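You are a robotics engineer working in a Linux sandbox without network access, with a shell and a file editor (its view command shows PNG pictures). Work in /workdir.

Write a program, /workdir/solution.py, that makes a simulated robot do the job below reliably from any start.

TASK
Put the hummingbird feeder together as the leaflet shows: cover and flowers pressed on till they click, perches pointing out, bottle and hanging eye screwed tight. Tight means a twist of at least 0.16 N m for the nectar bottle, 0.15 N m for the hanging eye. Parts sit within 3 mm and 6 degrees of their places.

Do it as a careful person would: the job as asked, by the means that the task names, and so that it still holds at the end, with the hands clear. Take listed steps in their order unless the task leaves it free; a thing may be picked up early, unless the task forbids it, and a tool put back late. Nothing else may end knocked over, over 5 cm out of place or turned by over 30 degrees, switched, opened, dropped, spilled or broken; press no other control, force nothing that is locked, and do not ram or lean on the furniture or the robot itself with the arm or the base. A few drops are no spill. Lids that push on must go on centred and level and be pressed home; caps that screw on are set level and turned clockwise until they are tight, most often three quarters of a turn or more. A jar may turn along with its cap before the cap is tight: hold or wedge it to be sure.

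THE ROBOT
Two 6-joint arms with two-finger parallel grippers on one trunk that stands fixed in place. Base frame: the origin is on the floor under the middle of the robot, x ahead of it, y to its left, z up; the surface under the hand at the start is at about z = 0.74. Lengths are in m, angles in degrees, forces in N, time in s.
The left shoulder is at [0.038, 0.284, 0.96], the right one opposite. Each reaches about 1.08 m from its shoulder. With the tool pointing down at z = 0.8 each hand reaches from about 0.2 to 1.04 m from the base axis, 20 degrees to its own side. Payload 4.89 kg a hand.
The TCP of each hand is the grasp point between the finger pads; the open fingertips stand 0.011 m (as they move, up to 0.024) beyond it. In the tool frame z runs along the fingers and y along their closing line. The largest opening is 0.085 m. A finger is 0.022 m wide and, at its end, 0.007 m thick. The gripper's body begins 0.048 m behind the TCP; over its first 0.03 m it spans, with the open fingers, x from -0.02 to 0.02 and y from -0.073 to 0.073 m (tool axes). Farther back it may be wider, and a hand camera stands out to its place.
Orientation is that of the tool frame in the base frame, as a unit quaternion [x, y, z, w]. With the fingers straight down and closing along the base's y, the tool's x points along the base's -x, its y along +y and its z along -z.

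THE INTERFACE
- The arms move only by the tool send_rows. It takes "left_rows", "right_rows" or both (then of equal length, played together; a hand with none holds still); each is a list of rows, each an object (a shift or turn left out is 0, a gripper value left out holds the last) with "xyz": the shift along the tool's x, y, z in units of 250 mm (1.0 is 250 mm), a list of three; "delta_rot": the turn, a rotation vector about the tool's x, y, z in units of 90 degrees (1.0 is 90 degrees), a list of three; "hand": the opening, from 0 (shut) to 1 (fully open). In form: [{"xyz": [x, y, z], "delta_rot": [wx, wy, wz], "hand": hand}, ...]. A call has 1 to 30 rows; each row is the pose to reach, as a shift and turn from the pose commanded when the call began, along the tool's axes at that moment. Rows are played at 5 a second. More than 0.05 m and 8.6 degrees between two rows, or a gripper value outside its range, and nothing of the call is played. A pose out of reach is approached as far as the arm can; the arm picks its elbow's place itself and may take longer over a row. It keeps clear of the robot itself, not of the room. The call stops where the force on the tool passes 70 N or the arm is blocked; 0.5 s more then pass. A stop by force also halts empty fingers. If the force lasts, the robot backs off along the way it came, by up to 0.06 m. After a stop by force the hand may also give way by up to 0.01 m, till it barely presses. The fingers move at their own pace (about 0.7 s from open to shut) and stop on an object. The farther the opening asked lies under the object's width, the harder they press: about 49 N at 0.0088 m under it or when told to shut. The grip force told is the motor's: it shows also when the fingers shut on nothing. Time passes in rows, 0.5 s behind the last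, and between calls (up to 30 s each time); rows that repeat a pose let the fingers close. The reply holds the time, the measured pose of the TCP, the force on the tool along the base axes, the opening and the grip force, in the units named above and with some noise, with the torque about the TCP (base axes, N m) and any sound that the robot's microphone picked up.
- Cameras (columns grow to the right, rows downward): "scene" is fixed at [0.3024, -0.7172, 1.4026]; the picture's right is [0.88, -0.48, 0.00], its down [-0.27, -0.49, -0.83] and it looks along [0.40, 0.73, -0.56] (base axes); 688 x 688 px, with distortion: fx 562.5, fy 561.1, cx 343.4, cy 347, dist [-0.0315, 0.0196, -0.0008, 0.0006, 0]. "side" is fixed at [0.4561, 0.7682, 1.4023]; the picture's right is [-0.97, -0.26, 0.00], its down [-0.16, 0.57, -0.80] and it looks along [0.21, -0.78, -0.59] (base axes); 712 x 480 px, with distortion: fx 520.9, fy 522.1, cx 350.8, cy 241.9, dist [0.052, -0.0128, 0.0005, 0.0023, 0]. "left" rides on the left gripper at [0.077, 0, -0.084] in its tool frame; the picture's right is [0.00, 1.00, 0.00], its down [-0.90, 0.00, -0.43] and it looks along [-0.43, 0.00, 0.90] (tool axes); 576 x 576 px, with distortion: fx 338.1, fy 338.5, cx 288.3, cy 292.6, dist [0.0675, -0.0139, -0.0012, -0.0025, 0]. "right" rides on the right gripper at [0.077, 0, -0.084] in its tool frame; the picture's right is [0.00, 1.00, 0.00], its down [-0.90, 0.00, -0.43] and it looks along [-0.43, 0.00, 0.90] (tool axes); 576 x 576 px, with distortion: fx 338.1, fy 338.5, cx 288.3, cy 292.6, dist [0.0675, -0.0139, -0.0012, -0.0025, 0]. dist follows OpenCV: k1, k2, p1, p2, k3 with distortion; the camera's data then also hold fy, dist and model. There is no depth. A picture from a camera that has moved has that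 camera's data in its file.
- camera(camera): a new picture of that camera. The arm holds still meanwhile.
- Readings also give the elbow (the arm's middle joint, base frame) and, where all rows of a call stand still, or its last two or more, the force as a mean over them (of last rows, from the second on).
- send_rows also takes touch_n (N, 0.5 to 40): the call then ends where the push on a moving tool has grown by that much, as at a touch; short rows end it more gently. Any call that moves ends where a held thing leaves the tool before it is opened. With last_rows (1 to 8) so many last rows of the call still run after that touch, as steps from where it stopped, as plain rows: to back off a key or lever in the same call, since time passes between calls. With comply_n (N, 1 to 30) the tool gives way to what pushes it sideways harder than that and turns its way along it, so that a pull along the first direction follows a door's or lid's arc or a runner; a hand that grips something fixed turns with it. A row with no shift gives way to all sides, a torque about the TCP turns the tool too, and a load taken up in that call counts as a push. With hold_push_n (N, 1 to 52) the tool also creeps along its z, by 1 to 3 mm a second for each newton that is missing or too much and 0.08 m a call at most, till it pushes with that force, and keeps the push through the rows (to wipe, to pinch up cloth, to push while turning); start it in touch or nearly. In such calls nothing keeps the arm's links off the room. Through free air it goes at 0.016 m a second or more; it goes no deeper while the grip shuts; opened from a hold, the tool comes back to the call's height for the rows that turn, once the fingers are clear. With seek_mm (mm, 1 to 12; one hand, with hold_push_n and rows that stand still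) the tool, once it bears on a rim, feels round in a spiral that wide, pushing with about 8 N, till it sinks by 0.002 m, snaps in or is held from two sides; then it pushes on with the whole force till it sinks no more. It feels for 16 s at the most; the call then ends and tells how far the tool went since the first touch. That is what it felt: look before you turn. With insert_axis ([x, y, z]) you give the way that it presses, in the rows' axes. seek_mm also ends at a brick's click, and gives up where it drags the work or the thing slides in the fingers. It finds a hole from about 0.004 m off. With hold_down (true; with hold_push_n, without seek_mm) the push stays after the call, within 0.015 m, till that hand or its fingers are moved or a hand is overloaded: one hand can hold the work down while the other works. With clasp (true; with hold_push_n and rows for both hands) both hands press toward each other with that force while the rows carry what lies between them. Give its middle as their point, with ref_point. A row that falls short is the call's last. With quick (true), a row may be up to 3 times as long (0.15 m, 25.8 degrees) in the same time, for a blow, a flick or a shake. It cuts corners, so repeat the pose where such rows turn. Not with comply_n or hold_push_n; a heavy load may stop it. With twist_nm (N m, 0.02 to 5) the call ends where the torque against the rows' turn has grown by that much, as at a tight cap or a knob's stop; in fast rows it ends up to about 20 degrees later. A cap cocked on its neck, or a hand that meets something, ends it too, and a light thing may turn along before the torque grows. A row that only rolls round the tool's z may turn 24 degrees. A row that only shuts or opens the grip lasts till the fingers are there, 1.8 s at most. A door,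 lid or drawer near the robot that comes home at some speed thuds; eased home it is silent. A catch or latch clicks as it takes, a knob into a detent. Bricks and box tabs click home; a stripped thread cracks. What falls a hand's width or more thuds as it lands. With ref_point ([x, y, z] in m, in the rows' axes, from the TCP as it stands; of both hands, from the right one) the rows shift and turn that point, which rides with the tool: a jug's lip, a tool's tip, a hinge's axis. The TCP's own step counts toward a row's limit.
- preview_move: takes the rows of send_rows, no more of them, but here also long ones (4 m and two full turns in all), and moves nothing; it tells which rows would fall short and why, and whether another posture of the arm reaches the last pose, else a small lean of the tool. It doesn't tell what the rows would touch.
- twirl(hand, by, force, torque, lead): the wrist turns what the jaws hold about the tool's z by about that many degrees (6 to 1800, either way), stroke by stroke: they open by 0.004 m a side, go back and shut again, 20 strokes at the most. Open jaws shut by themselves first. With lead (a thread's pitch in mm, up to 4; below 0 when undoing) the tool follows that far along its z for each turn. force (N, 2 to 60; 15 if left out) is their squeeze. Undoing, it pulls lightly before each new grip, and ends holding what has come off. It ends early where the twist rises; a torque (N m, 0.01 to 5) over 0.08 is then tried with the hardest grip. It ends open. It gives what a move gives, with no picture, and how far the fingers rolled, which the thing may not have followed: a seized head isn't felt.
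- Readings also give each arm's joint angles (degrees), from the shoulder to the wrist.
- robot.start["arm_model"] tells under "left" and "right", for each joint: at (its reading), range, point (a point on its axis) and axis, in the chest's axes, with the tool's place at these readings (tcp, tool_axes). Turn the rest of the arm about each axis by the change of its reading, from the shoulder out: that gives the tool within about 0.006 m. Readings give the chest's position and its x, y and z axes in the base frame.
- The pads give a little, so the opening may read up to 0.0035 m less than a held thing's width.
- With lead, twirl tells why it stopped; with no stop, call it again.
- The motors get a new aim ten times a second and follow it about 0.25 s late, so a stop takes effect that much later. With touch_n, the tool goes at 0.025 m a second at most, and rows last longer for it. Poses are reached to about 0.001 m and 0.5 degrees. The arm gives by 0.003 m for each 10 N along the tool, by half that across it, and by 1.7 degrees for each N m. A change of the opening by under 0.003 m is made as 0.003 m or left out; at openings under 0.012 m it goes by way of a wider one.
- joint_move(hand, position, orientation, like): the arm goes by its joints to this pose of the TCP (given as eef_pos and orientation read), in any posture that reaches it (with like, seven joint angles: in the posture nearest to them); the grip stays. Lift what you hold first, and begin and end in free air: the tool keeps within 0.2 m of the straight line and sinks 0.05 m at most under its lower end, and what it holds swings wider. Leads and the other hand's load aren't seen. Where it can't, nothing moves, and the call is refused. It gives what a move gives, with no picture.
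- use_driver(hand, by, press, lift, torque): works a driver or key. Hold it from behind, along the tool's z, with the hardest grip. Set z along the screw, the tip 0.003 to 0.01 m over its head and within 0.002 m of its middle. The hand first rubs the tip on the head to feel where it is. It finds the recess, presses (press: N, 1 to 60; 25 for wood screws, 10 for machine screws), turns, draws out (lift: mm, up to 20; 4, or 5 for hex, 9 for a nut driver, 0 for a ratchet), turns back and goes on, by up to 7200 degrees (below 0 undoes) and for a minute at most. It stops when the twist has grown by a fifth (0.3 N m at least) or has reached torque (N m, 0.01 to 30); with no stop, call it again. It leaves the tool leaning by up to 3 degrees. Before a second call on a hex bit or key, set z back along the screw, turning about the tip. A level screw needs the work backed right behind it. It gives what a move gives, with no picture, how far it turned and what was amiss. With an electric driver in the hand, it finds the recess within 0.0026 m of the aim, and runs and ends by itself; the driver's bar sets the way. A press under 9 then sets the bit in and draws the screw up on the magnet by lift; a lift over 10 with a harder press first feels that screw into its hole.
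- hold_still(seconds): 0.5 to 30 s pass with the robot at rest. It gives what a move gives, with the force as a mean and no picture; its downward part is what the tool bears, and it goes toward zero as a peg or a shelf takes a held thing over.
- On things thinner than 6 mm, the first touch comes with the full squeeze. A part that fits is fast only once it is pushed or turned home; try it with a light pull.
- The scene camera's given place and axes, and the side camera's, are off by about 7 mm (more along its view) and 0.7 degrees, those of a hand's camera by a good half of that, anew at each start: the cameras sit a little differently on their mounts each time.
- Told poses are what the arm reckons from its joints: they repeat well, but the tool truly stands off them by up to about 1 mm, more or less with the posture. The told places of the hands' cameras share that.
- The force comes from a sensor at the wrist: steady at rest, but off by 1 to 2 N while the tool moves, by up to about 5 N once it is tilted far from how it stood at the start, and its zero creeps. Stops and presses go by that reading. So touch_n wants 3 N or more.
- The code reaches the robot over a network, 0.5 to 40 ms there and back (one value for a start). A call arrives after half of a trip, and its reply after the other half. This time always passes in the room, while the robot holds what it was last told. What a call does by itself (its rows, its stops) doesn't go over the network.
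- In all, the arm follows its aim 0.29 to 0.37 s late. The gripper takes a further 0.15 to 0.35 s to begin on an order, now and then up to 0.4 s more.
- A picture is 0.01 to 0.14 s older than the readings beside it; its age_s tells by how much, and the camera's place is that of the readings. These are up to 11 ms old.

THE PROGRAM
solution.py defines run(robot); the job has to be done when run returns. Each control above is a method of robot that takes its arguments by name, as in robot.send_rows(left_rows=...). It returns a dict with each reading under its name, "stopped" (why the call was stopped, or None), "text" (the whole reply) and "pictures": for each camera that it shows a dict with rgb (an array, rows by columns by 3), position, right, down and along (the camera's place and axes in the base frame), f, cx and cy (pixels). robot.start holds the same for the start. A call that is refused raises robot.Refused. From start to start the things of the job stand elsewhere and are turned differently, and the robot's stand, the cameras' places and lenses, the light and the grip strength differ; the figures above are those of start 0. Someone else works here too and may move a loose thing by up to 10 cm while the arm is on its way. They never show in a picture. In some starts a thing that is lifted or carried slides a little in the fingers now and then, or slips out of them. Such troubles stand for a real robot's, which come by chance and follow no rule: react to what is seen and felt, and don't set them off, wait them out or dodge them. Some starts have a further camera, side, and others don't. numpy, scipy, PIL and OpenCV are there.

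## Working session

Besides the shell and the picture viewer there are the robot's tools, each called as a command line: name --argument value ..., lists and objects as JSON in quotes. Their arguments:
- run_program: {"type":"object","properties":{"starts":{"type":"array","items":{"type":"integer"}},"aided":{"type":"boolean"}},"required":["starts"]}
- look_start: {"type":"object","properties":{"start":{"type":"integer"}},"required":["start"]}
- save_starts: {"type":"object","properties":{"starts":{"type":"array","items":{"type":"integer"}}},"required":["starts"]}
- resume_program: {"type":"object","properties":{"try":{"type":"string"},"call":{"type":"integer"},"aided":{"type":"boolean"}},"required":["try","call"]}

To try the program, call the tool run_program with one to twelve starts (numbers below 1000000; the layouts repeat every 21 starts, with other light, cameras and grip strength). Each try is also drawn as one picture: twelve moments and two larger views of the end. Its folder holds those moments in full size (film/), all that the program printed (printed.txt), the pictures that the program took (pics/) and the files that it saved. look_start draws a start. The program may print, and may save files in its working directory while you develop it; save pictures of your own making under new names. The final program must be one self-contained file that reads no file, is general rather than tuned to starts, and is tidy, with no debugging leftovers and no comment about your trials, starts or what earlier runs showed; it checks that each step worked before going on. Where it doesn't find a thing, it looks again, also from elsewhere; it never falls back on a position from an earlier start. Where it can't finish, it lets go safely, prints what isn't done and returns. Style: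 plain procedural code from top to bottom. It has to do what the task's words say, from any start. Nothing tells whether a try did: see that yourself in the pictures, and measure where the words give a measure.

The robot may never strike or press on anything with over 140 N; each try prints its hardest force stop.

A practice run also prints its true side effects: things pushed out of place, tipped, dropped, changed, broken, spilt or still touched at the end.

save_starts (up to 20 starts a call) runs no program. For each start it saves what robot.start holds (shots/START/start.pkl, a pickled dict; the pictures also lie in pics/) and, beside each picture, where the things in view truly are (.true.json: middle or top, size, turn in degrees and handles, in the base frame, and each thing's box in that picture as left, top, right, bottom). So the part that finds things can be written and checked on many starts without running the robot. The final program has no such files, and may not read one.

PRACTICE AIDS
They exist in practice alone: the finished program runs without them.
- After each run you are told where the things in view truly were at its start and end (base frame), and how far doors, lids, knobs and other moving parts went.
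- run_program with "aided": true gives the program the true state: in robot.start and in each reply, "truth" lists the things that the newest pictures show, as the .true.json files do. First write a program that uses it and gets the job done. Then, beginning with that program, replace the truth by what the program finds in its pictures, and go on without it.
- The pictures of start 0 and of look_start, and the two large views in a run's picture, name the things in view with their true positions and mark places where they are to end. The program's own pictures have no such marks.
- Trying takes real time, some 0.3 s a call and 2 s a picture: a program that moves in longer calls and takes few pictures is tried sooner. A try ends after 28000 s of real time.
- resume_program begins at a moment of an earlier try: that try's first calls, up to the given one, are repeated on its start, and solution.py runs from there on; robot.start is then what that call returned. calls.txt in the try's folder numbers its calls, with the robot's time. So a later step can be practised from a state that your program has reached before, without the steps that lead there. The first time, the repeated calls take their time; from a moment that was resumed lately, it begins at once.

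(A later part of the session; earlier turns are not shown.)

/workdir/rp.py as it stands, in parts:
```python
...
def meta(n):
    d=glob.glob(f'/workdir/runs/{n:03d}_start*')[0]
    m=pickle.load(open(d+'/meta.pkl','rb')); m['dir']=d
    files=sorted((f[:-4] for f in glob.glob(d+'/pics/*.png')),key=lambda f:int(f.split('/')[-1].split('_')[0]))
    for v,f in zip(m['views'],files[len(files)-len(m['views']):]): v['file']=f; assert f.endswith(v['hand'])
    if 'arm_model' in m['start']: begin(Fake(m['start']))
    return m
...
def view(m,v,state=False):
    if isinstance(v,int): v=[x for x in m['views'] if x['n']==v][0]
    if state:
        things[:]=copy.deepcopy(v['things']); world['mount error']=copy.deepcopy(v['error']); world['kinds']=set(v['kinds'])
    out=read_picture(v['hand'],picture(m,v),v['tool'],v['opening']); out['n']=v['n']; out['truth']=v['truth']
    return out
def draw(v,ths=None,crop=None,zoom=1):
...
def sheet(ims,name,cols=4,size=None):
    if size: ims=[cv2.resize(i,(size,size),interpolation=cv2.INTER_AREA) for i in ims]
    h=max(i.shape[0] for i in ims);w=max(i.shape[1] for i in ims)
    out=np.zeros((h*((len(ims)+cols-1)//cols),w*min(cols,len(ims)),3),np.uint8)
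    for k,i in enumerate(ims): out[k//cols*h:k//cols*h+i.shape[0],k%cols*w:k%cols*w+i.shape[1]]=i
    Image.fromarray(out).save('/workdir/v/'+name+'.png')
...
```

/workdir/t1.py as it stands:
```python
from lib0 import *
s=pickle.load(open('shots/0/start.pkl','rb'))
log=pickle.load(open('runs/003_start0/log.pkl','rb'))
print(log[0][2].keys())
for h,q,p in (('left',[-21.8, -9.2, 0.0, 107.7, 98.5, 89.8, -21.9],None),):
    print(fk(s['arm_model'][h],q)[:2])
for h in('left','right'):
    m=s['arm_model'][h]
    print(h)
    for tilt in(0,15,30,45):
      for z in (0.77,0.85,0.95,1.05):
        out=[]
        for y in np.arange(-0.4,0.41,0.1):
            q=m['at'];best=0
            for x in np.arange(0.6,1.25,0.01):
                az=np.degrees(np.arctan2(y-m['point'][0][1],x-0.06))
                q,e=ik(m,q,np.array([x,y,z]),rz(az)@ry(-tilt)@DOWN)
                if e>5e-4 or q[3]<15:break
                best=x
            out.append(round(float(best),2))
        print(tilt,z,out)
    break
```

```bash
cd /workdir; cat > lg.sh <<'EOF'
#!/bin/bash
# lg.sh run [from-call] [to-call]: the trace, shortened
f=$(ls -d /workdir/runs/$(printf %03d $1)_start*)/printed.txt
awk -v a=${2:-0} -v b=${3:-99999} '{ if (match($0,/^\[[0-9]+/)) n=substr($0,2,RLENGTH-1)+0; if (n>=a && n<=b) print }' $f | grep -v -e '^        <' -e '/pick -> [lr]' -e '/survey' -e '/look_round' -e '/put_down' -e '\] *pick ' -e '\] *insert ' -e '\] *press_home ' -e '\] *sits_right' -e '\] *calibrate' | sed -E 's/ z\[-?0\.0[0-9]?, -?0\.0[0-9]?, 1\.0\]//g; s/ #1 / /; s/ tilt0//; s/ yaw-?[0-9.]+//; s/ +/ /g; s/\[ /[/g; s/ \]/]/g; s/np\.float64//g' | cut -c1-170
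EOF
chmod +x lg.sh; ./lg.sh 23 0 380 | grep -v -e ' add <' -e 'take ' | head -150
```

```text
[0|0s] survey
[30|41s] /calibrate -> None [-0.1 -2.7 -0.3] [-0.41, -0.45, -0.71]
[43|63s] /calibrate -> None [-1.8 1. 1.1] [-0.33, 0.33, -0.1]
[43|63s] site_basin
[43|63s] plan_pick 1 24 (right <basin [714.3 -26.7 754.]> pinch(w3 low0 l0) 19) 0.1s
[46|74s] follow <basin [714.1 -26.4 754.]> -> True like[0.98, 0.96] err[-0.9 0.6 0.]
[50|82s] put_down right #24
[52|87s] lower right [560. -10. 740.] 13 2.00 -> 0.05 load[0.4, 0.02]
[56|92s] forget <perch [692.8 79.6 754.]> -> None 
[56|92s] /site_basin -> None 
[69|112s] /calibrate -> None [-1.7 0.9 1.4] [-0.26, 0.26, 0.09]
[83|139s] /calibrate -> None [-0. -3.3 0.] [-0.52, -0.55, -0.52]
[83|139s] === MOUNT cover cpu 6 
[83|139s] plan_pick 1 4 (left <cover [739. 212. 754.1]> pinch(w38 low0 l0) 54) 0.1s
[86|147s] follow <cover [737.9 212.1 754.1]> -> True like[0.82, 1.0] err[0.9 0.1 0.1]
[86|147s] forget <perch [690.9 80.7 754.]> -> None 
[92|158s] measure_grip cover moved [0. -0.2 -2.1] [0.1 0.1 -0.] [0.98, 0.73] err[0.6 -0.4 2.5]
[92|158s] follow <basin [562.7 -10.9 754.]> -> True like[0.99, 0.66] err[1.7 -0.9 -0.]
[94|163s] lower left [562.7 -10.9 759.] 16 1.20 -> 3.42 load[0.4, 0.01]
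[94|163s] /insert -> [0. 0. 19.] 
[101|173s] !! None ['heard: snap']
[102|174s] !! stopped in row 4 (left hand): the held thing left the tool; the commanded pose is now the measured one []
[102|175s] /press_home -> True 
[102|175s] forget <cover [562.7 -10.9 773.]> -> None 
[104|177s] follow <base [564.6 -11.3 763.6]> -> True like[0.85, 1.0] err[1.6 -0.3 0.1]
[104|177s] === MOUNT flower cpu 7 
[104|177s] plan_pick 4 96 (left <flower [649.3 -229.2 751.1]> pinch(w13 low0 l0) 28.80) 0.1s
[106|180s] follow <flower [651.5 -229.4 751.1]> -> True like[0.9, 1.0] err[2.5 0.6 0.1]
[106|180s] forget <perch [616.8 -162.5 754.]> -> None 
[112|189s] measure_grip flower moved [-0. 0.3 0.9] [-0. -0.3 0.2] [0.95, 0.63] err[2.1 -0.3 -0.9]
[112|189s] follow <base [564.5 -11.4 763.6]> -> True like[0.83, 1.0] err[1.5 -0.4 0.1]
[114|195s] lower left [608.7 -19.8 764.1] 15 1.20 -> 0.26 load[0.5, 0.0]
[114|195s] /insert -> [-0. -45. 24.] 
[120|203s] !! None ['heard: snap']
[121|205s] /press_home -> True 
[123|208s] follow <base [564.3 -11.5 763.6]> -> True like[0.87, 1.0] err[1.3 -0.5 0.1]
[123|208s] /sits_right -> True 
[123|208s] === MOUNT flower cpu 7 
[123|208s] plan_pick 3 72 (right <flower [844.1 -369.6 751.1]> pinch(w13 low0 l0) 28.80) 0.1s
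[126|214s] follow <flower [843.6 -369.9 751.1]> -> True like[0.91, 1.0] err[0.6 0.1 0.1]
[131|222s] !! stopped in row 5 (right hand): the held thing left the tool; the commanded pose is now the measured one []
[131|223s] forget <flower [811.7 -274.2 832.2]> -> None 
[132|224s] look_round [811. -274.6 740.]
[136|230s] /insert -> None 
[136|230s] plan_pick 3 72 (right <flower [861. -88.9 751.1]> pinch(w13 low0 l0) 28.80) 0.1s
[138|233s] follow <flower [860.9 -89.4 751.1]> -> True like[0.91, 1.0] err[-0.1 -0.4 0.1]
[144|243s] measure_grip flower moved [-0.1 0.3 -0.1] [-0. -0.6 -0.2] [0.96, 0.65] err[-0.3 0.3 0.3]
[144|243s] follow <base [563.2 -11.4 763.7]> -> True like[0.87, 1.0] err[0.2 -0.4 0.2]
[146|248s] lower right [554.9 -55.7 764.1] 15 1.20 -> 1.09 load[1.6, 0.01]
[146|248s] /insert -> [-45. 0. 24.] 
[151|256s] !! None ['heard: snap']
[152|258s] /press_home -> True 
[154|260s] follow <base [563.2 -11.1 763.7]> -> True like[0.87, 1.0] err[-0.8 -0. 0.2]
[154|260s] /sits_right -> True 
[154|260s] === MOUNT flower cpu 9 
[154|260s] plan_pick 2 48 (right <flower [868.7 -311.7 750.8]> pinch(w13 low0 l0) 28.80) 0.2s
[156|264s] follow <flower [868.3 -311.4 750.8]> -> True like[0.91, 1.0] err[-0.7 -0.4 -0.2]
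[156|264s] forget <bottle [897.2 -243.7 768.] z[0.36, -0.93, 0.0]> -> None 
[162|274s] measure_grip flower moved [-0. 0.7 1.6] [-0. -0.2 0.6] [0.95, 0.66] err[0. -0.2 -2.4] tilt5
[162|274s] follow <base [563.4 -11.2 763.8]> -> True like[0.89, 1.0] err[-0.5 -0.2 0.3]
[164|280s] lower right [519.2 -3. 764.2] 15 1.20 -> -0.33 load[2.1, 0.0]
[164|280s] /insert -> [0. 45. 24.] 
[170|288s] !! None ['heard: snap']
[171|291s] /press_home -> True 
[173|293s] follow <base [563.3 -10.8 763.8]> -> True like[0.88, 1.0] err[-0.7 0.2 0.3]
[173|293s] /sits_right -> True 
[173|293s] === MOUNT flower cpu 9 
[173|293s] plan_pick 1 24 (right <flower [859.1 -356.3 750.6] z[-0.48, 0.72, -0.5]> pinch(w7 low1 l60) 23.40) 0.1s
[175|296s] follow <flower [858.7 -356.2 750.6] z[-0.47, 0.73, -0.5]> -> True like[0.79, 1.0] err[-1.3 -0.2 0.6] tilt119
[179|304s] hand_over right
[183|310s] measure_grip flower moved [0.5 -0.6 -0.1] [10.2 -0.3 0.5] [0.78, 1.93] err[-0.8 -0.1 1.7] tilt61
[189|318s] measure_grip flower moved [-0.3 -0.4 -0.4] [0.9 0.1 -2.7] [0.91, 0.54] err[-0.4 -0.2 2.3] tilt61
[189|318s] /hand_over -> left 
[192|326s] measure_grip flower moved [0. 0.6 0.1] [-0. -0.1 1.] [0.92, 0.58] err[0.1 -0.7 0.5] tilt2
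[192|326s] follow <base [564.8 -10.9 763.9]> -> True like[0.88, 1.0] err[0.8 0.1 0.4]
[194|331s] lower left [572.8 33.4 764.4] 15 1.20 -> 1.94 load[1.5, 0.01]
[194|331s] /insert -> [45. 0. 24.] 
[199|339s] !! None ['heard: snap']
[200|341s] /press_home -> True 
[202|343s] follow <base [565. -11.1 763.9]> -> True like[0.87, 1.0] err[1.1 -0.1 0.4]
[202|343s] /sits_right -> True 
[202|343s] === MOUNT perch cpu 10 
[202|343s] plan_pick 4 4 (left <perch [887.3 311.6 754.]> pinch(w12 low0 l0) 28) 0.1s
[204|347s] follow <perch [886.8 311.4 754.]> -> True like[0.91, 1.0] err[0.8 -0.6 0.]
[210|357s] measure_grip perch moved [0.1 -0. -0.3] [-0. 0.7 0.5] [0.87, 0.93] err[1.4 0.1 0.4]
[210|357s] follow <base [565.3 -11. 764.]> -> True like[0.84, 0.94] err[1.3 0. 0.5]
[212|364s] lower left [496.5 2. 759.2] 19 1.20 -> -0.11 load[0.1, -0.01]
[212|364s] /insert -> [0. 70. 19.] 
[216|368s] follow <base [566. -11.1 764.]> -> True like[0.85, 0.98] err[1. -0.1 0.5]
[216|368s] /sits_right -> True 
[216|368s] === MOUNT perch cpu 11 
[216|368s] plan_pick 3 3 (left <perch [692.2 80.1 754.]> pinch(w12 low0 l0) 28) 0.1s
[218|370s] follow <perch [692.2 79.3 754.]> -> True like[0.87, 1.0] err[0.2 -0.7 0.]
[224|381s] measure_grip perch moved [0.4 0.5 4.] [-0. 2.3 0.] [0.91, 0.59] err[0.8 -0.2 -0.4] tilt3
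[224|381s] follow <base [566.1 -10.9 764.]> -> True like[0.88, 0.99] err[1.2 0.1 0.5]
[226|387s] lower left [553.3 -79.7 759.4] 19 1.20 -> -0.91 load[1.3, 0.0]
[226|387s] /insert -> [-70. 0. 19.] 
[230|394s] follow <base [566.4 -9.9 764.1]> -> True like[0.88, 0.98] err[1.4 0.1 0.6]
[230|394s] /sits_right -> True 
[230|394s] === MOUNT perch cpu 11 
[230|394s] plan_pick 2 2 (left <perch [588.9 344.4 754.]> pinch(w12 low0 l0) 28) 0.1s
[232|396s] follow <perch [588.8 344.1 754.]> -> True like[0.88, 1.0] err[1.8 -0.9 0.]
[238|407s] measure_grip perch moved [0.5 1.3 3.8] [0. 2.3 0.2] [0.82, 0.64] err[1.1 -1. 0.2] tilt3
[238|407s] follow <base [566.8 -9.8 764.1]> -> True like[0.86, 0.93] err[1.8 0.2 0.6]
[240|414s] lower left [579.4 59.1 759.7] 19 1.20 -> -1.78 load[0.5, 0.0]
[240|414s] /insert -> [70. 0. 19.] 
[244|420s] follow <base [566.6 -10.2 764.1]> -> True like[0.87, 0.97] err[1.6 -0.1 0.6]
[244|420s] /sits_right -> True 
[244|420s] === MOUNT perch cpu 12 
[244|420s] plan_pick 1 1 (right <perch [619.1 -162.8 754.]> pinch(w12 low0 l0) 28) 0.1s
[247|427s] follow <perch [616.7 -163.2 754.]> -> True like[0.9, 1.0] err[-0.3 -0.2 -0.]
[253|438s] measure_grip perch moved [-0.3 0.1 -2.5] [-0. -3.1 -0.2] [0.69, 0.57] err[0.5 -0.3 2.5]
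[253|438s] follow <base [565.2 -9.9 764.2]> -> True like[0.86, 0.92] err[0.3 0.1 0.7]
[255|444s] lower right [634. -23.2 759.8] 19 1.20 -> 3.14 load[2.0, -0.01]
[255|444s] /insert -> [-0. -70. 19.] 
[259|453s] follow <base [564.2 -9.8 764.2]> -> True like[0.88, 0.96] err[0.2 0.2 0.7]
[259|453s] /sits_right -> True 
[259|453s] === MOUNT bottle cpu 12 
[259|453s] plan_pick 1 24 (right <bottle [895.8 -243.5 768.] z[0.39, -0.92, -0.0]> pinch(w56 low1 l90) 72) 0.1s
[261|456s] follow <bottle [899.3 -244. 768.] z[0.43, -0.9, -0.0]> -> True like[0.75, 1.0] err[2.3 1. 0.] tilt90
[261|456s] forget <bottle [899.3 -244. 768.] z[0.43, -0.9, -0.0]> -> None 
[265|464s] hand_over right
[269|472s] measure_grip bottle moved [-0.6 -0.5 0.1] [1.7 -0.1 5.5] [0.73, 1.66] err[0.2 0.9 0.4] tilt45
[275|481s] measure_grip bottle moved [-0.4 0.3 0.8] [0.2 -0. -1.4] [0.47, 0.66] err[0.4 0.4 0.4] tilt45
[275|481s] /hand_over -> left 
[278|488s] measure_grip bottle moved [-0. 0.5 0.5] [0.1 -0.1 -0.] [0.61, 0.64] err[0.8 0.5 -0.2] tilt1
[278|488s] follow <base [565.9 -9.6 764.2]> -> True like[0.89, 0.95] err[1.9 0.4 0.7]
[280|494s] lower left [565.8 -9.6 771.7] 23 1.20 -> 5.78 load[0.2, 0.0]
[280|494s] /insert -> [0. 0. 31.] 
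[280|494s] screw_tight left
[283|502s] screw_by left 112.00 3.20 -> True load[20.6, 0.05] z869.7 roll-125
[291|521s] screw_by left 219.40 3.20 -> True load[19.7, 0.03] z864.6 roll-125
[299|541s] screw_by left 220.30 3.20 -> True load[19.2, 0.03] z862.9 roll-125
[307|557s] screw_by left 219.80 3.20 -> False load[1.6, -0.04] z862.2 roll-53
[309|559s] screw_by left 2.50 0 -> True load[26.5, 0.2] z862.1 roll-55
[310|560s] screw_by left 2.50 0 -> True load[26.5, 0.21] z862.0 roll-57
[312|562s] screw_by left 2.50 0 -> True load[27.5, 0.21] z862.2 roll-60
[314|564s] screw_by left 2.50 0 -> True load[29.8, 0.29] z862.2 roll-62
[316|566s] /screw_tight -> True 
[320|573s] follow <base [573. -12.4 764.8]> -> True like[0.78, 0.81] err[1.9 -0.4 1.3]
[320|573s] /sits_right -> False 
[320|573s] forget <bottle [573.3 -12.8 835.3]> -> None 
[320|573s] look_round [573. -12.5 740.]
[325|582s] forget <base [573. -12.4 764.8]> -> None 
[325|582s] survey 0
[343|607s] forget <moat [1084.1 -193.9 757.3] z[-0.14, -0.19, 0.97]> -> None 
[343|607s] forget <moat [1088.6 14. 748.2]> -> None 
[343|607s] forget <base [571. -11.8 764.8]> -> None 
[343|607s] survey 50
[361|632s] forget <moat [1084.1 -193.9 757.3] z[-0.14, -0.19, 0.97]> -> None 
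```

```bash
cd /workdir && cat >> rp.py <<'EOF'
def mask_image(v):
    mk=np.full(v['rgb'].shape,200,np.uint8)
    for c,rgb in (('red',(255,0,0)),('pink',(255,130,255)),('wood',(160,90,0)),('yellow',(255,255,0)),('green',(0,255,0))): mk[v['masks'][c]]=rgb
    mk[v['hidden']]//=2
    return mk
def show(n,calls,masks=False,size=440,cols=4):
    m=meta(n); ims=[]
    for c in calls:
        c=min((v['n'] for v in m['views']),key=lambda k:abs(k-c))
        v=view(m,c,True); ims.append(draw(v))
        if masks: ims.append(mask_image(v))
    sheet(ims,'a',cols,size)
EOF
python3 -c "
from rp import *
show(23,[268,275,278,288,320,323],True,420)"
```

```text
(no output)
```

View /workdir/v/a.png

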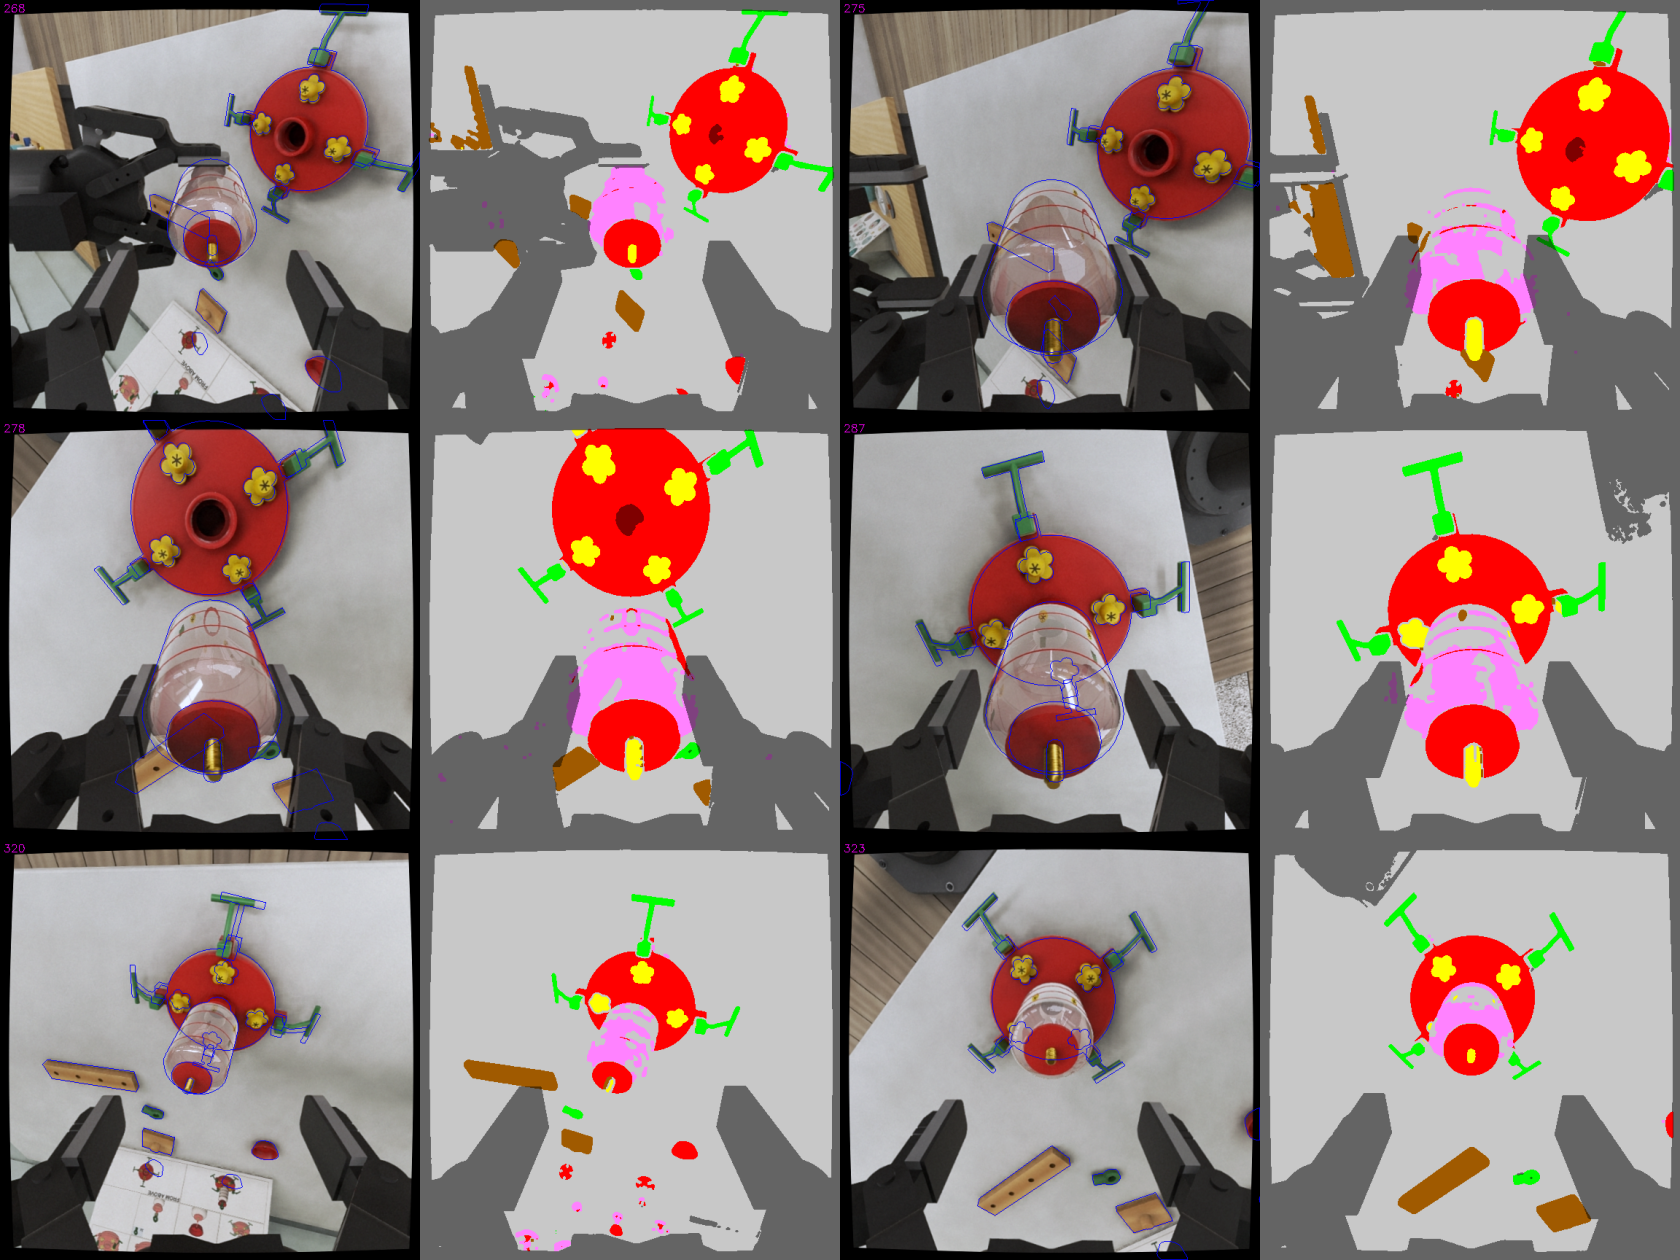

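```bash
cd /workdir && python3 - <<'EOF'
from rp import *
m=meta(23)
for v in m['views']:
    if v['n'] in (216,230,244,259,278,320,361,407):
        print(v['n'],[(t['tilt'],t['yaw'],t['foot_top_z'],t['centre'][2]) for t in v['truth'] if t['name']=='perch' and t['centre'][2]>.76],[(t['tilt'],t['yaw']) for t in v['truth'] if t['name'] in('feeder cover','nectar bottle')])
EOF
grep -l -i "droop\|inward" e*.py m*.py t1.py 2>/dev/null; for r in 007 008 009 010; do echo == $r; tail -12 runs/${r}_start0/printed.txt | cut -c1-200; done
```

```text
216 [(6, 169.0, [0.755, 0.788], 0.772)] [(0, -101.0), (90, -68.0)]
230 [(6, -100.0, [0.755, 0.788], 0.772), (6, 170.0, [0.755, 0.788], 0.772)] [(0, -100.0), (90, -68.0)]
244 [(6, -101.0, [0.755, 0.788], 0.772), (6, 79.0, [0.755, 0.788], 0.772), (6, 169.0, [0.755, 0.788], 0.772)] [(0, -101.0), (90, -68.0)]
259 [(6, -11.0, [0.755, 0.788], 0.772), (6, -101.0, [0.755, 0.788], 0.772), (6, 79.0, [0.755, 0.788], 0.772), (6, 169.0, [0.755, 0.788], 0.772)] [(0, -101.0), (90, -68.0)]
278 [(6, -11.0, [0.755, 0.788], 0.772), (6, -101.0, [0.755, 0.788], 0.772), (6, 79.0, [0.755, 0.788], 0.772), (6, 169.0, [0.755, 0.788], 0.772)] [(0, -101.0), (1, -130.0)]
320 [(6, -7.0, [0.755, 0.788], 0.772), (6, -97.0, [0.755, 0.788], 0.772), (6, 83.0, [0.755, 0.788], 0.772), (6, 173.0, [0.755, 0.788], 0.772)] [(0, -97.0), (0, -118.0)]
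361 [(6, -7.0, [0.755, 0.788], 0.772), (6, -97.0, [0.755, 0.788], 0.772), (6, 83.0, [0.755, 0.788], 0.772), (6, 173.0, [0.755, 0.788], 0.772)] [(0, -97.0), (0, -118.0)]
407 [(6, -7.0, [0.755, 0.788], 0.772), (6, -97.0, [0.755, 0.788], 0.772), (6, 83.0, [0.755, 0.788], 0.772), (6, 173.0, [0.755, 0.788], 0.772)] [(0, -97.0), (0, -118.0)]
== 007
  push 6 {} 148.1 right [0.7193, -0.0961, 0.8107] F [-2.2, -0.4, 6.4] M [-0.03, -0.04, 0.01] w 0.0 38.6  
   T perch [0.72, -0.115, 0.773] -87.0 0 [0.758, 0.787]
   T feeder cover [0.716, -0.027, 0.773] -87.0 0 [0.759, 0.787]
  push 9 {} 149.7 right [0.7194, -0.0962, 0.8107] F [-2.1, -0.6, 8.5] M [-0.08, 0.03, 0.01] w 0.0 39.0  
   T perch [0.72, -0.115, 0.772] -87.0 1 [0.758, 0.787]
   T feeder cover [0.717, -0.027, 0.773] -87.0 0 [0.759, 0.788]
  rel [0.   0.   0.06] {'hold': 2} 151.2 right [0.7189, -0.0963, 0.8661] F [-0.5, 0.2, -0.5] M [-0.03, -0.05, -0.02] w 0.0 39.3  
   T perch [0.72, -0.116, 0.772] -87.0 6 [0.755, 0.788]
   T feeder cover [0.717, -0.027, 0.773] -87.0 0 [0.759, 0.787]
  grip 0.085 153.5 right [0.719, -0.0963, 0.8671] F [-0.3, 0.4, -0.4] M [-0.06, -0.03, -0.01] w 0.0853 0.0  
to [ 0.6  -0.12  0.87] 156.7 right [0.5996, -0.1197, 0.8699] F [0.6, 1.5, 0.9] M [-0.14, 0.13, -0.15] w 0.0853 0.1  
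to [ 0.7302 -0.11    0.8317] 158.5 right [0.7308, -0.1091, 0.8307] F [-0.5, 1.3, 0.9] M [-0.15, 0.02, -0.11] w 0.0853 0.1  
== 008
   T feeder cover [0.717, -0.024, 0.773] -87.0 0 [0.759, 0.787]
  grip 0.03 139.7 right [0.7197, -0.0943, 0.7976] F [-0.2, 0.2, 0.0] M [-0.03, -0.03, 0.01] w 0.0295 0.1  
  rel [0.   0.   0.03] {'hold': 2} 140.9 right [0.7196, -0.0944, 0.8278] F [-0.4, 0.5, -0.6] M [-0.08, -0.04, 0.0] w 0.0295 0.1  
   T perch [0.72, -0.113, 0.772] -87.0 6 [0.755, 0.788]
   T feeder cover [0.717, -0.024, 0.773] -87.0 0 [0.759, 0.787]
   T perch [0.72, -0.113, 0.772] -87.0 6 [0.755, 0.788]
   T feeder cover [0.717, -0.024, 0.773] -87.0 0 [0.759, 0.787]
  grip 0.085 153.8 right [0.7196, -0.0944, 0.8278] F [-0.2, 0.3, -0.3] M [-0.05, 0.0, -0.01] w 0.0853 0.1  
to [ 0.6  -0.12  0.87] 157.0 right [0.5991, -0.1194, 0.8703] F [0.3, 1.6, 0.1] M [-0.16, 0.04, -0.14] w 0.0853 0.0  
to [ 0.7302 -0.11    0.8317] 158.8 right [0.731, -0.1104, 0.8311] F [0.0, 1.9, 0.6] M [-0.21, 0.05, -0.17] w 0.0853 0.1  
   T perch [0.72, -0.113, 0.772] -87.0 6 [0.755, 0.788]
   T feeder cover [0.717, -0.024, 0.773] -87.0 0 [0.759, 0.787]
== 009
1.7 [ 1.37  0.46 -0.11] [('perch', [0.72, -0.112, 0.78], -87.0, 8), ('feede', [0.716, -0.023, 0.783], -87.0, 1)]
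1.8 [1.83 0.23 0.  ] [('perch', [0.72, -0.112, 0.779], -87.0, 8), ('feede', [0.716, -0.023, 0.783], -87.0, 2)]
1.9 [1.83 0.23 0.  ] [('perch', [0.72, -0.112, 0.779], -87.0, 8), ('feede', [0.716, -0.023, 0.784], -87.0, 2)]
2.0 [1.83 0.23 0.  ] [('perch', [0.72, -0.112, 0.779], -87.0, 8), ('feede', [0.716, -0.023, 0.784], -87.0, 2)]
2.1 [1.83 0.23 0.  ] [('perch', [0.72, -0.112, 0.779], -87.0, 8), ('feede', [0.716, -0.023, 0.784], -87.0, 2)]
2.2 [1.83 0.23 0.  ] [('perch', [0.72, -0.112, 0.779], -87.0, 8), ('feede', [0.716, -0.023, 0.784], -87.0, 2)]
2.3 [1.83 0.23 0.  ] [('perch', [0.72, -0.112, 0.779], -87.0, 8), ('feede', [0.716, -0.023, 0.784], -87.0, 2)]
2.4 [ 2.29 -0.11  0.  ] [('perch', [0.72, -0.112, 0.778], -87.0, 9), ('feede', [0.716, -0.023, 0.783], -87.0, 2)]
2.5 [ 2.29 -0.11  0.  ] [('perch', [0.72, -0.112, 0.778], -87.0, 9), ('feede', [0.716, -0.023, 0.783], -87.0, 2)]
2.6 [ 2.29 -0.11  0.  ] [('perch', [0.72, -0.112, 0.778], -87.0, 9), ('feede', [0.716, -0.023, 0.783], -87.0, 2)]
  rel [ 0.     0.    -0.015] {'step': 0.001, 'touch_n': 4} 235.4 left [0.7169, -0.0236, 0.7958] F [-0.3, -0.2, 0.3] M [0.03, -0.08, 0.0] w 0.0387 48.3 STOP stopped in row 15 (left hand): the force on 
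[('perch', [0.72, -0.112, 0.772], -87.0, 6), ('feede', [0.717, -0.024, 0.773], -87.0, 0)]
== 010
   T [('perch', [0.722, -0.112, 0.773], -83.0, 4), ('feede', [0.716, -0.024, 0.773], -87.0, 0)]
  grip 0.02 285.0 right [0.7207, -0.0946, 0.799] F [-0.4, 0.4, 0.7] M [-0.04, -0.06, 0.0] w 0.0201 0.2  
   T [('perch', [0.722, -0.113, 0.771], -87.0, 6), ('feede', [0.717, -0.024, 0.773], -87.0, 0)]
   T [('perch', [0.722, -0.113, 0.772], -87.0, 6), ('feede', [0.717, -0.024, 0.773], -87.0, 0)]
to [ 0.7204 -0.094   0.799 ] 291.4 right [0.7194, -0.0939, 0.799] F [0.0, 0.6, 0.1] M [-0.07, 0.0, 0.0] w 0.0201 0.1  
  grip 0.01 293.2 right [0.7199, -0.0938, 0.7992] F [0.9, 0.4, 0.4] M [-0.04, -0.03, -0.01] w 0.0121 18.3  
   T [('perch', [0.721, -0.113, 0.773], -87.0, 6), ('feede', [0.717, -0.024, 0.773], -87.0, 0)]
  rel [0 0 0] {'hold': 2} 294.5 right [0.72, -0.0935, 0.7991] F [0.4, 1.4, 1.1] M [-0.2, -0.03, 0.18] w 0.0124 18.5  
   T [('perch', [0.72, -0.113, 0.773], -90.0, 5), ('feede', [0.717, -0.024, 0.773], -87.0, 0)]
  grip 0.02 296.1 right [0.72, -0.0935, 0.7991] F [-0.3, 0.8, 0.2] M [-0.12, -0.05, 0.0] w 0.0201 0.0  
   T [('perch', [0.721, -0.113, 0.772], -87.0, 6), ('feede', [0.717, -0.024, 0.773], -87.0, 0)]
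   T [('perch', [0.721, -0.113, 0.772], -87.0, 6), ('feede', [0.717, -0.024, 0.773], -87.0, 0)]
```

```bash
cd /workdir; ls; wc -l src/*.py; cat src/a_shapes.py
```

```text
all.txt
build.sh
c1.py
c2.py
core.py
dbg.py
e1.py
e10.py
e11.py
e12.py
e13.py
e14.py
e15.py
e16.py
e17.py
e18.py
e2.py
e3.py
e4.py
e5.py
e6.py
e7.py
e8.py
e9.py
ed.py
k1.py
k2.py
lg.sh
lib0.py
m1.py
m2.py
m3.py
m4.py
mont.py
p1.py
p2.py
p3.py
pics
rp.py
runs
shots
show.py
solution.py
src
start0
t1.py
tr.py
v
v1.py
v2.py
v3.py
vis0.py
  214 src/a_shapes.py
  161 src/b_arm.py
  343 src/c_see.py
  229 src/d_plan.py
  389 src/e_do.py
 1336 total
"""Puts the hummingbird feeder together with two arms.

The hand cameras pick the parts out by colour and fit their shapes to the outlines. Each part is
gripped in the least awkward way that clears its neighbours, passed to the other hand where it has
to be turned upright, measured in the fingers and lowered onto its seat by touch. Then it is pressed
till it clicks or screwed till it is tight, and looked at before the next part is begun.

Poses are 4 x 4 matrices in the base frame. Lengths are in mm and angles in degrees.
"""
import cv2
import numpy as np
from numpy.linalg import inv, norm
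from scipy.ndimage import map_coordinates
from scipy.spatial import ConvexHull, cKDTree
from scipy.spatial.transform import Rotation

TABLE = 740.0
HANDS = ("left", "right")
OTHER = {"left": "right", "right": "left"}
SIDE = {"left": 1, "right": -1}
WIDE = 85.0

world = {}   # the robot, its last reply, the arms' models and the cameras' mounts
things = []  # what is known to stand on the table, to sit on the feeder or to be in a hand
held = {}    # hand: the thing in it


# ---------------------------------------------------------------- poses

def shift(x=0.0, y=0.0, z=0.0):
    pose = np.eye(4)
    pose[:3, 3] = x, y, z
    return pose


def turn(x=0.0, y=0.0, z=0.0):
    """The pose of a rotation vector."""
    pose = np.eye(4)
    pose[:3, :3] = cv2.Rodrigues(np.radians([x, y, z]))[0]
    return pose


def turn_of(pose):
    return np.degrees(Rotation.from_matrix(pose[:3, :3]).as_rotvec())


def turn_onto(start, end):
    """The least turn that takes one direction into another."""
    axis = np.cross(start, end)
    angle = np.degrees(np.arctan2(norm(axis), np.dot(start, end)))
    return turn(*angle * axis / norm(axis)) if norm(axis) > 1e-9 else turn(y=angle)


def about(point, motion):
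    return shift(*point) @ motion @ shift(*-np.asarray(point))


def placed(pose, points):
    return points @ pose[:3, :3].T + pose[:3, 3]


def angle_between(first, second):
    return np.degrees(np.arccos(np.clip(np.dot(first, second) / norm(first) / norm(second), -1, 1)))


def between(start, end, step=45.0, angle=8.0):
    """Evenly spaced poses that lead from start to end."""
    way, swing = end[:3, 3] - start[:3, 3], turn_of(inv(start) @ end)
    count = int(np.ceil(max(norm(way) / step, norm(swing) / angle, 1)))
    return [shift(*way * k / count) @ start @ turn(*swing * k / count) for k in range(1, count + 1)]


UP = np.array([0.0, 0.0, 1.0])
DOWN = turn(y=180)


# ---------------------------------------------------------------- the parts

def lathe(profile, x=0.0, sides=48):
    angles = np.arange(sides) * 2 * np.pi / sides
    return np.vstack([np.c_[x + r * np.cos(angles), r * np.sin(angles), np.full(sides, z)] for r, z in profile])


def box(x0, x1, y0, y1, z0, z1):
    return np.array([[x, y, z] for x in (x0, x1) for y in (y0, y1) for z in (z0, z1)], float)


def rod(start, end, radius, sides=12):
    way = np.subtract(end, start)
    return placed(shift(*start) @ turn_onto(UP, way), lathe([(radius, 0), (radius, norm(way))], sides=sides))


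def around(piece, count):
    return [placed(turn(z=360 * k / count), piece) for k in range(count)]


def skin(pieces, spacing=4.0):
    """Points all over the surface of convex pieces."""
    points = []
    for piece in pieces:
        faces = np.unique(ConvexHull(piece).equations.round(4), axis=0)
        axes = [np.linspace(a, b, int((b - a) / spacing) + 2) for a, b in zip(piece.min(0), piece.max(0))]
        grid = np.stack(np.meshgrid(*axes), -1).reshape(-1, 3)
        heights = grid @ faces[:, :3].T + faces[:, 3]
        near = np.abs(heights.max(1)) < spacing / 2
        points += [piece, (grid - heights.max(1)[:, None] * faces[heights.argmax(1), :3])[near]]
    return np.vstack(points)


# A shape is a set of convex pieces for each of its colours, the main colour first. Its origin lies
# under its axis, and z points up as the part sits in the finished feeder.
BASIN = lathe([(52, 0), (60, 8), (60, 28)], sides=72)
COVER = [lathe([(63.3, 0), (63.3, 10.5), (62, 12)], sides=72), lathe([(19, 12), (19, 28)], sides=24),
         *around(box(55, 77.2, -7, 7, 0, 12), 4)]
SHAPES = {
    "basin": {"red": [BASIN]},
    "cover": {"red": COVER},
    "base": {"red": [BASIN] + [piece + 19 * UP for piece in COVER]},
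    "flower": {"yellow": [lathe([(3.7, 0), (3.7, 9)], sides=12), lathe([(6.5, 9), (6.5, 19.8), (4.9, 22.3)], sides=16),
                          *around(lathe([(5, 9), (5, 11)], x=7.9, sides=16), 5)]},
    "perch": {"green": [box(-4, 4, -4, 4, 0, 12),
                        np.vstack([box(-5, 5, -5, 5, 12, 28), box(-6, 6, -5, 5, 13, 27), box(-5, 5, -6, 6, 13, 27)]),
                        rod((0, 0, 18.2), (14.3, 0, 18.2), 2.5), rod((14.3, 0, 18.2), (38, 0, 3), 2.5),
                        rod((38, -20, 3), (38, 20, 3), 3)]},
    "bottle": {"pink": [lathe([(15, 0), (15, 20)], sides=24),
                        lathe([(15, 18), (28, 34), (28, 102), (25, 107), (18, 110)], sides=32)],
               "red": [lathe([(16.8, 110), (16.8, 114)], sides=32)],
               "brass": [lathe([(3, 114), (3, 126)], sides=8)]},
    "moat": {"red": [lathe([(20, 0), (27, 16)])]},
    "eye": {"green": [lathe([(8, 0), (8, 17)], sides=24), rod((0, -4, 30), (0, 4, 30), 14.3, sides=32)]},
    "flower holder": {"wood": [box(-92, 92, -20, 20, 0, 14)]},
    "bottle holder": {"wood": [box(-38, 38, -38, 38, 0, 10), lathe([(11, 10), (11, 26)], sides=12)]},
}
COLOUR = {kind: next(iter(shape)) for kind, shape in SHAPES.items()}
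SKIN = {kind: skin(sum(shape.values(), [])) for kind, shape in SHAPES.items()}
MIDDLE = {kind: (points.min(0) + points.max(0)) / 2 for kind, points in SKIN.items()}

# The ways a thing can lie: its own direction that then points down, and the turn after which it looks alike.
LIES = {
    "basin": [((0, 0, -1), 1)],
    "cover": [((0, 0, -1), 90)],
    "base": [((0, 0, -1), 90)],
    "flower": [((0, 0, -1), 72), ((-0.66, 0, -0.75), 360), ((-0.87, 0, 0.5), 360), ((0, 0, 1), 72)],
    "perch": [((0, 0, -1), 360), ((0.56, 0, 0.83), 360), ((-0.32, 0.95, 0), 360), ((-0.32, -0.95, 0), 360),
              ((0, 0.84, 0.54), 360), ((0, -0.84, 0.54), 360), ((-1, 0, 0), 360)],
    "bottle": [((1, 0, 0), 360), ((0, 0, -1), 1)],
    "moat": [((0, 0, -1), 1), ((0, 0, 1), 1)],
    "eye": [((0, 0.99, 0.14), 360), ((0, 0, -1), 180)],
    "flower holder": [((0, 0, -1), 180)],
    "bottle holder": [((0, 0, -1), 90)],
}

# Where the parts sit, from the middle of the basin's foot.
QUARTERS = [turn(z=yaw) for yaw in (0, 90, 180, 270)]
SEATS = {
    "cover": [shift(z=19)],
    "flower": [quarter @ shift(45, 0, 24) for quarter in QUARTERS],
    "perch": [quarter @ shift(70, 0, 19) for quarter in QUARTERS],
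    "bottle": [shift(z=31)],
    "moat": [shift(z=145)],
    "eye": [shift(z=148)],
}
# A part's height over its seat when it meets the rim, and when it has gone in as far as it goes freely.
ENTRY = {"cover": (9, 2), "flower": (8, 1), "perch": (12, 0), "bottle": (16, 6), "moat": (12, 0), "eye": (9, 4.5)}
TIGHT = 0.22  # N m, with room over what the bottle and the eye ask for

# Ways to pinch a part: width, the height that the pads stay over, how far the tips go past the axis
# when they come from the side, the pinch's distance from the axis, turns about the axis, leans from it.
ALL_ROUND = np.arange(0, 360, 15)
LEANS = (0, -15, 15, -30, 30, -45, 45)
PINCHES = {
    "basin": [(3, 12, 11, radius, ALL_ROUND, LEANS) for radius in (58.5, -58.5)],
    "cover": [(38, 14, 11, 0, ALL_ROUND, LEANS)],
    "flower": [(12.8, 12.3, 11, 0, ALL_ROUND, LEANS)],
    "perch": [(12, 15, 11, 0, (0, 180), LEANS), (12, 22, 11, 0, (90, 270), LEANS)],
    "bottle": [(56, 72, 11, 0, ALL_ROUND, (0,))],
    "moat": [(54, 4, 11, 0, ALL_ROUND, LEANS)],
    "eye": [(8, 21, 11, 0, (0, 180), (0,))],
}
# Pinches of the lower end, which leave the top free for the other hand. The pads stay under the height.
SIDEWAYS = [sign * lean for sign in (1, -1) for lean in (60, 75, 90, 105, 120)]
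LOW_PINCHES = {
    "flower": [(7.4, 7.5, 5, 0, ALL_ROUND, (0, -30, 30, -60, 60, -75, 75, -90, 90))],
    "perch": [(8, 10.5, 4, 0, (0, 90, 180, 270), range(-90, 91, 15))],
    "bottle": [(56, 60, 14, 0, ALL_ROUND, SIDEWAYS)],
    "eye": [(16, 15, 5, 0, ALL_ROUND, SIDEWAYS + [-45, 45, -98, 98])],
}


def middle_of(kind, pose):
    return placed(pose, MIDDLE[kind])


def loose(kind):
    return [thing for thing in things if thing["kind"] == kind and "seat" not in thing and "grip" not in thing]


def mounted(kind):
    return [thing for thing in things if thing["kind"] == kind and "seat" in thing]


def forget(thing):
    things[:] = [other for other in things if other is not thing]


def set_pose(thing, pose):
    """Notes a thing's place; what sits on the feeder goes with its base."""
    thing["pose"] = pose
    if thing["kind"] == "base":
        for other in things:
            if "seat" in other:
                other["pose"] = pose @ other["seat"]
```

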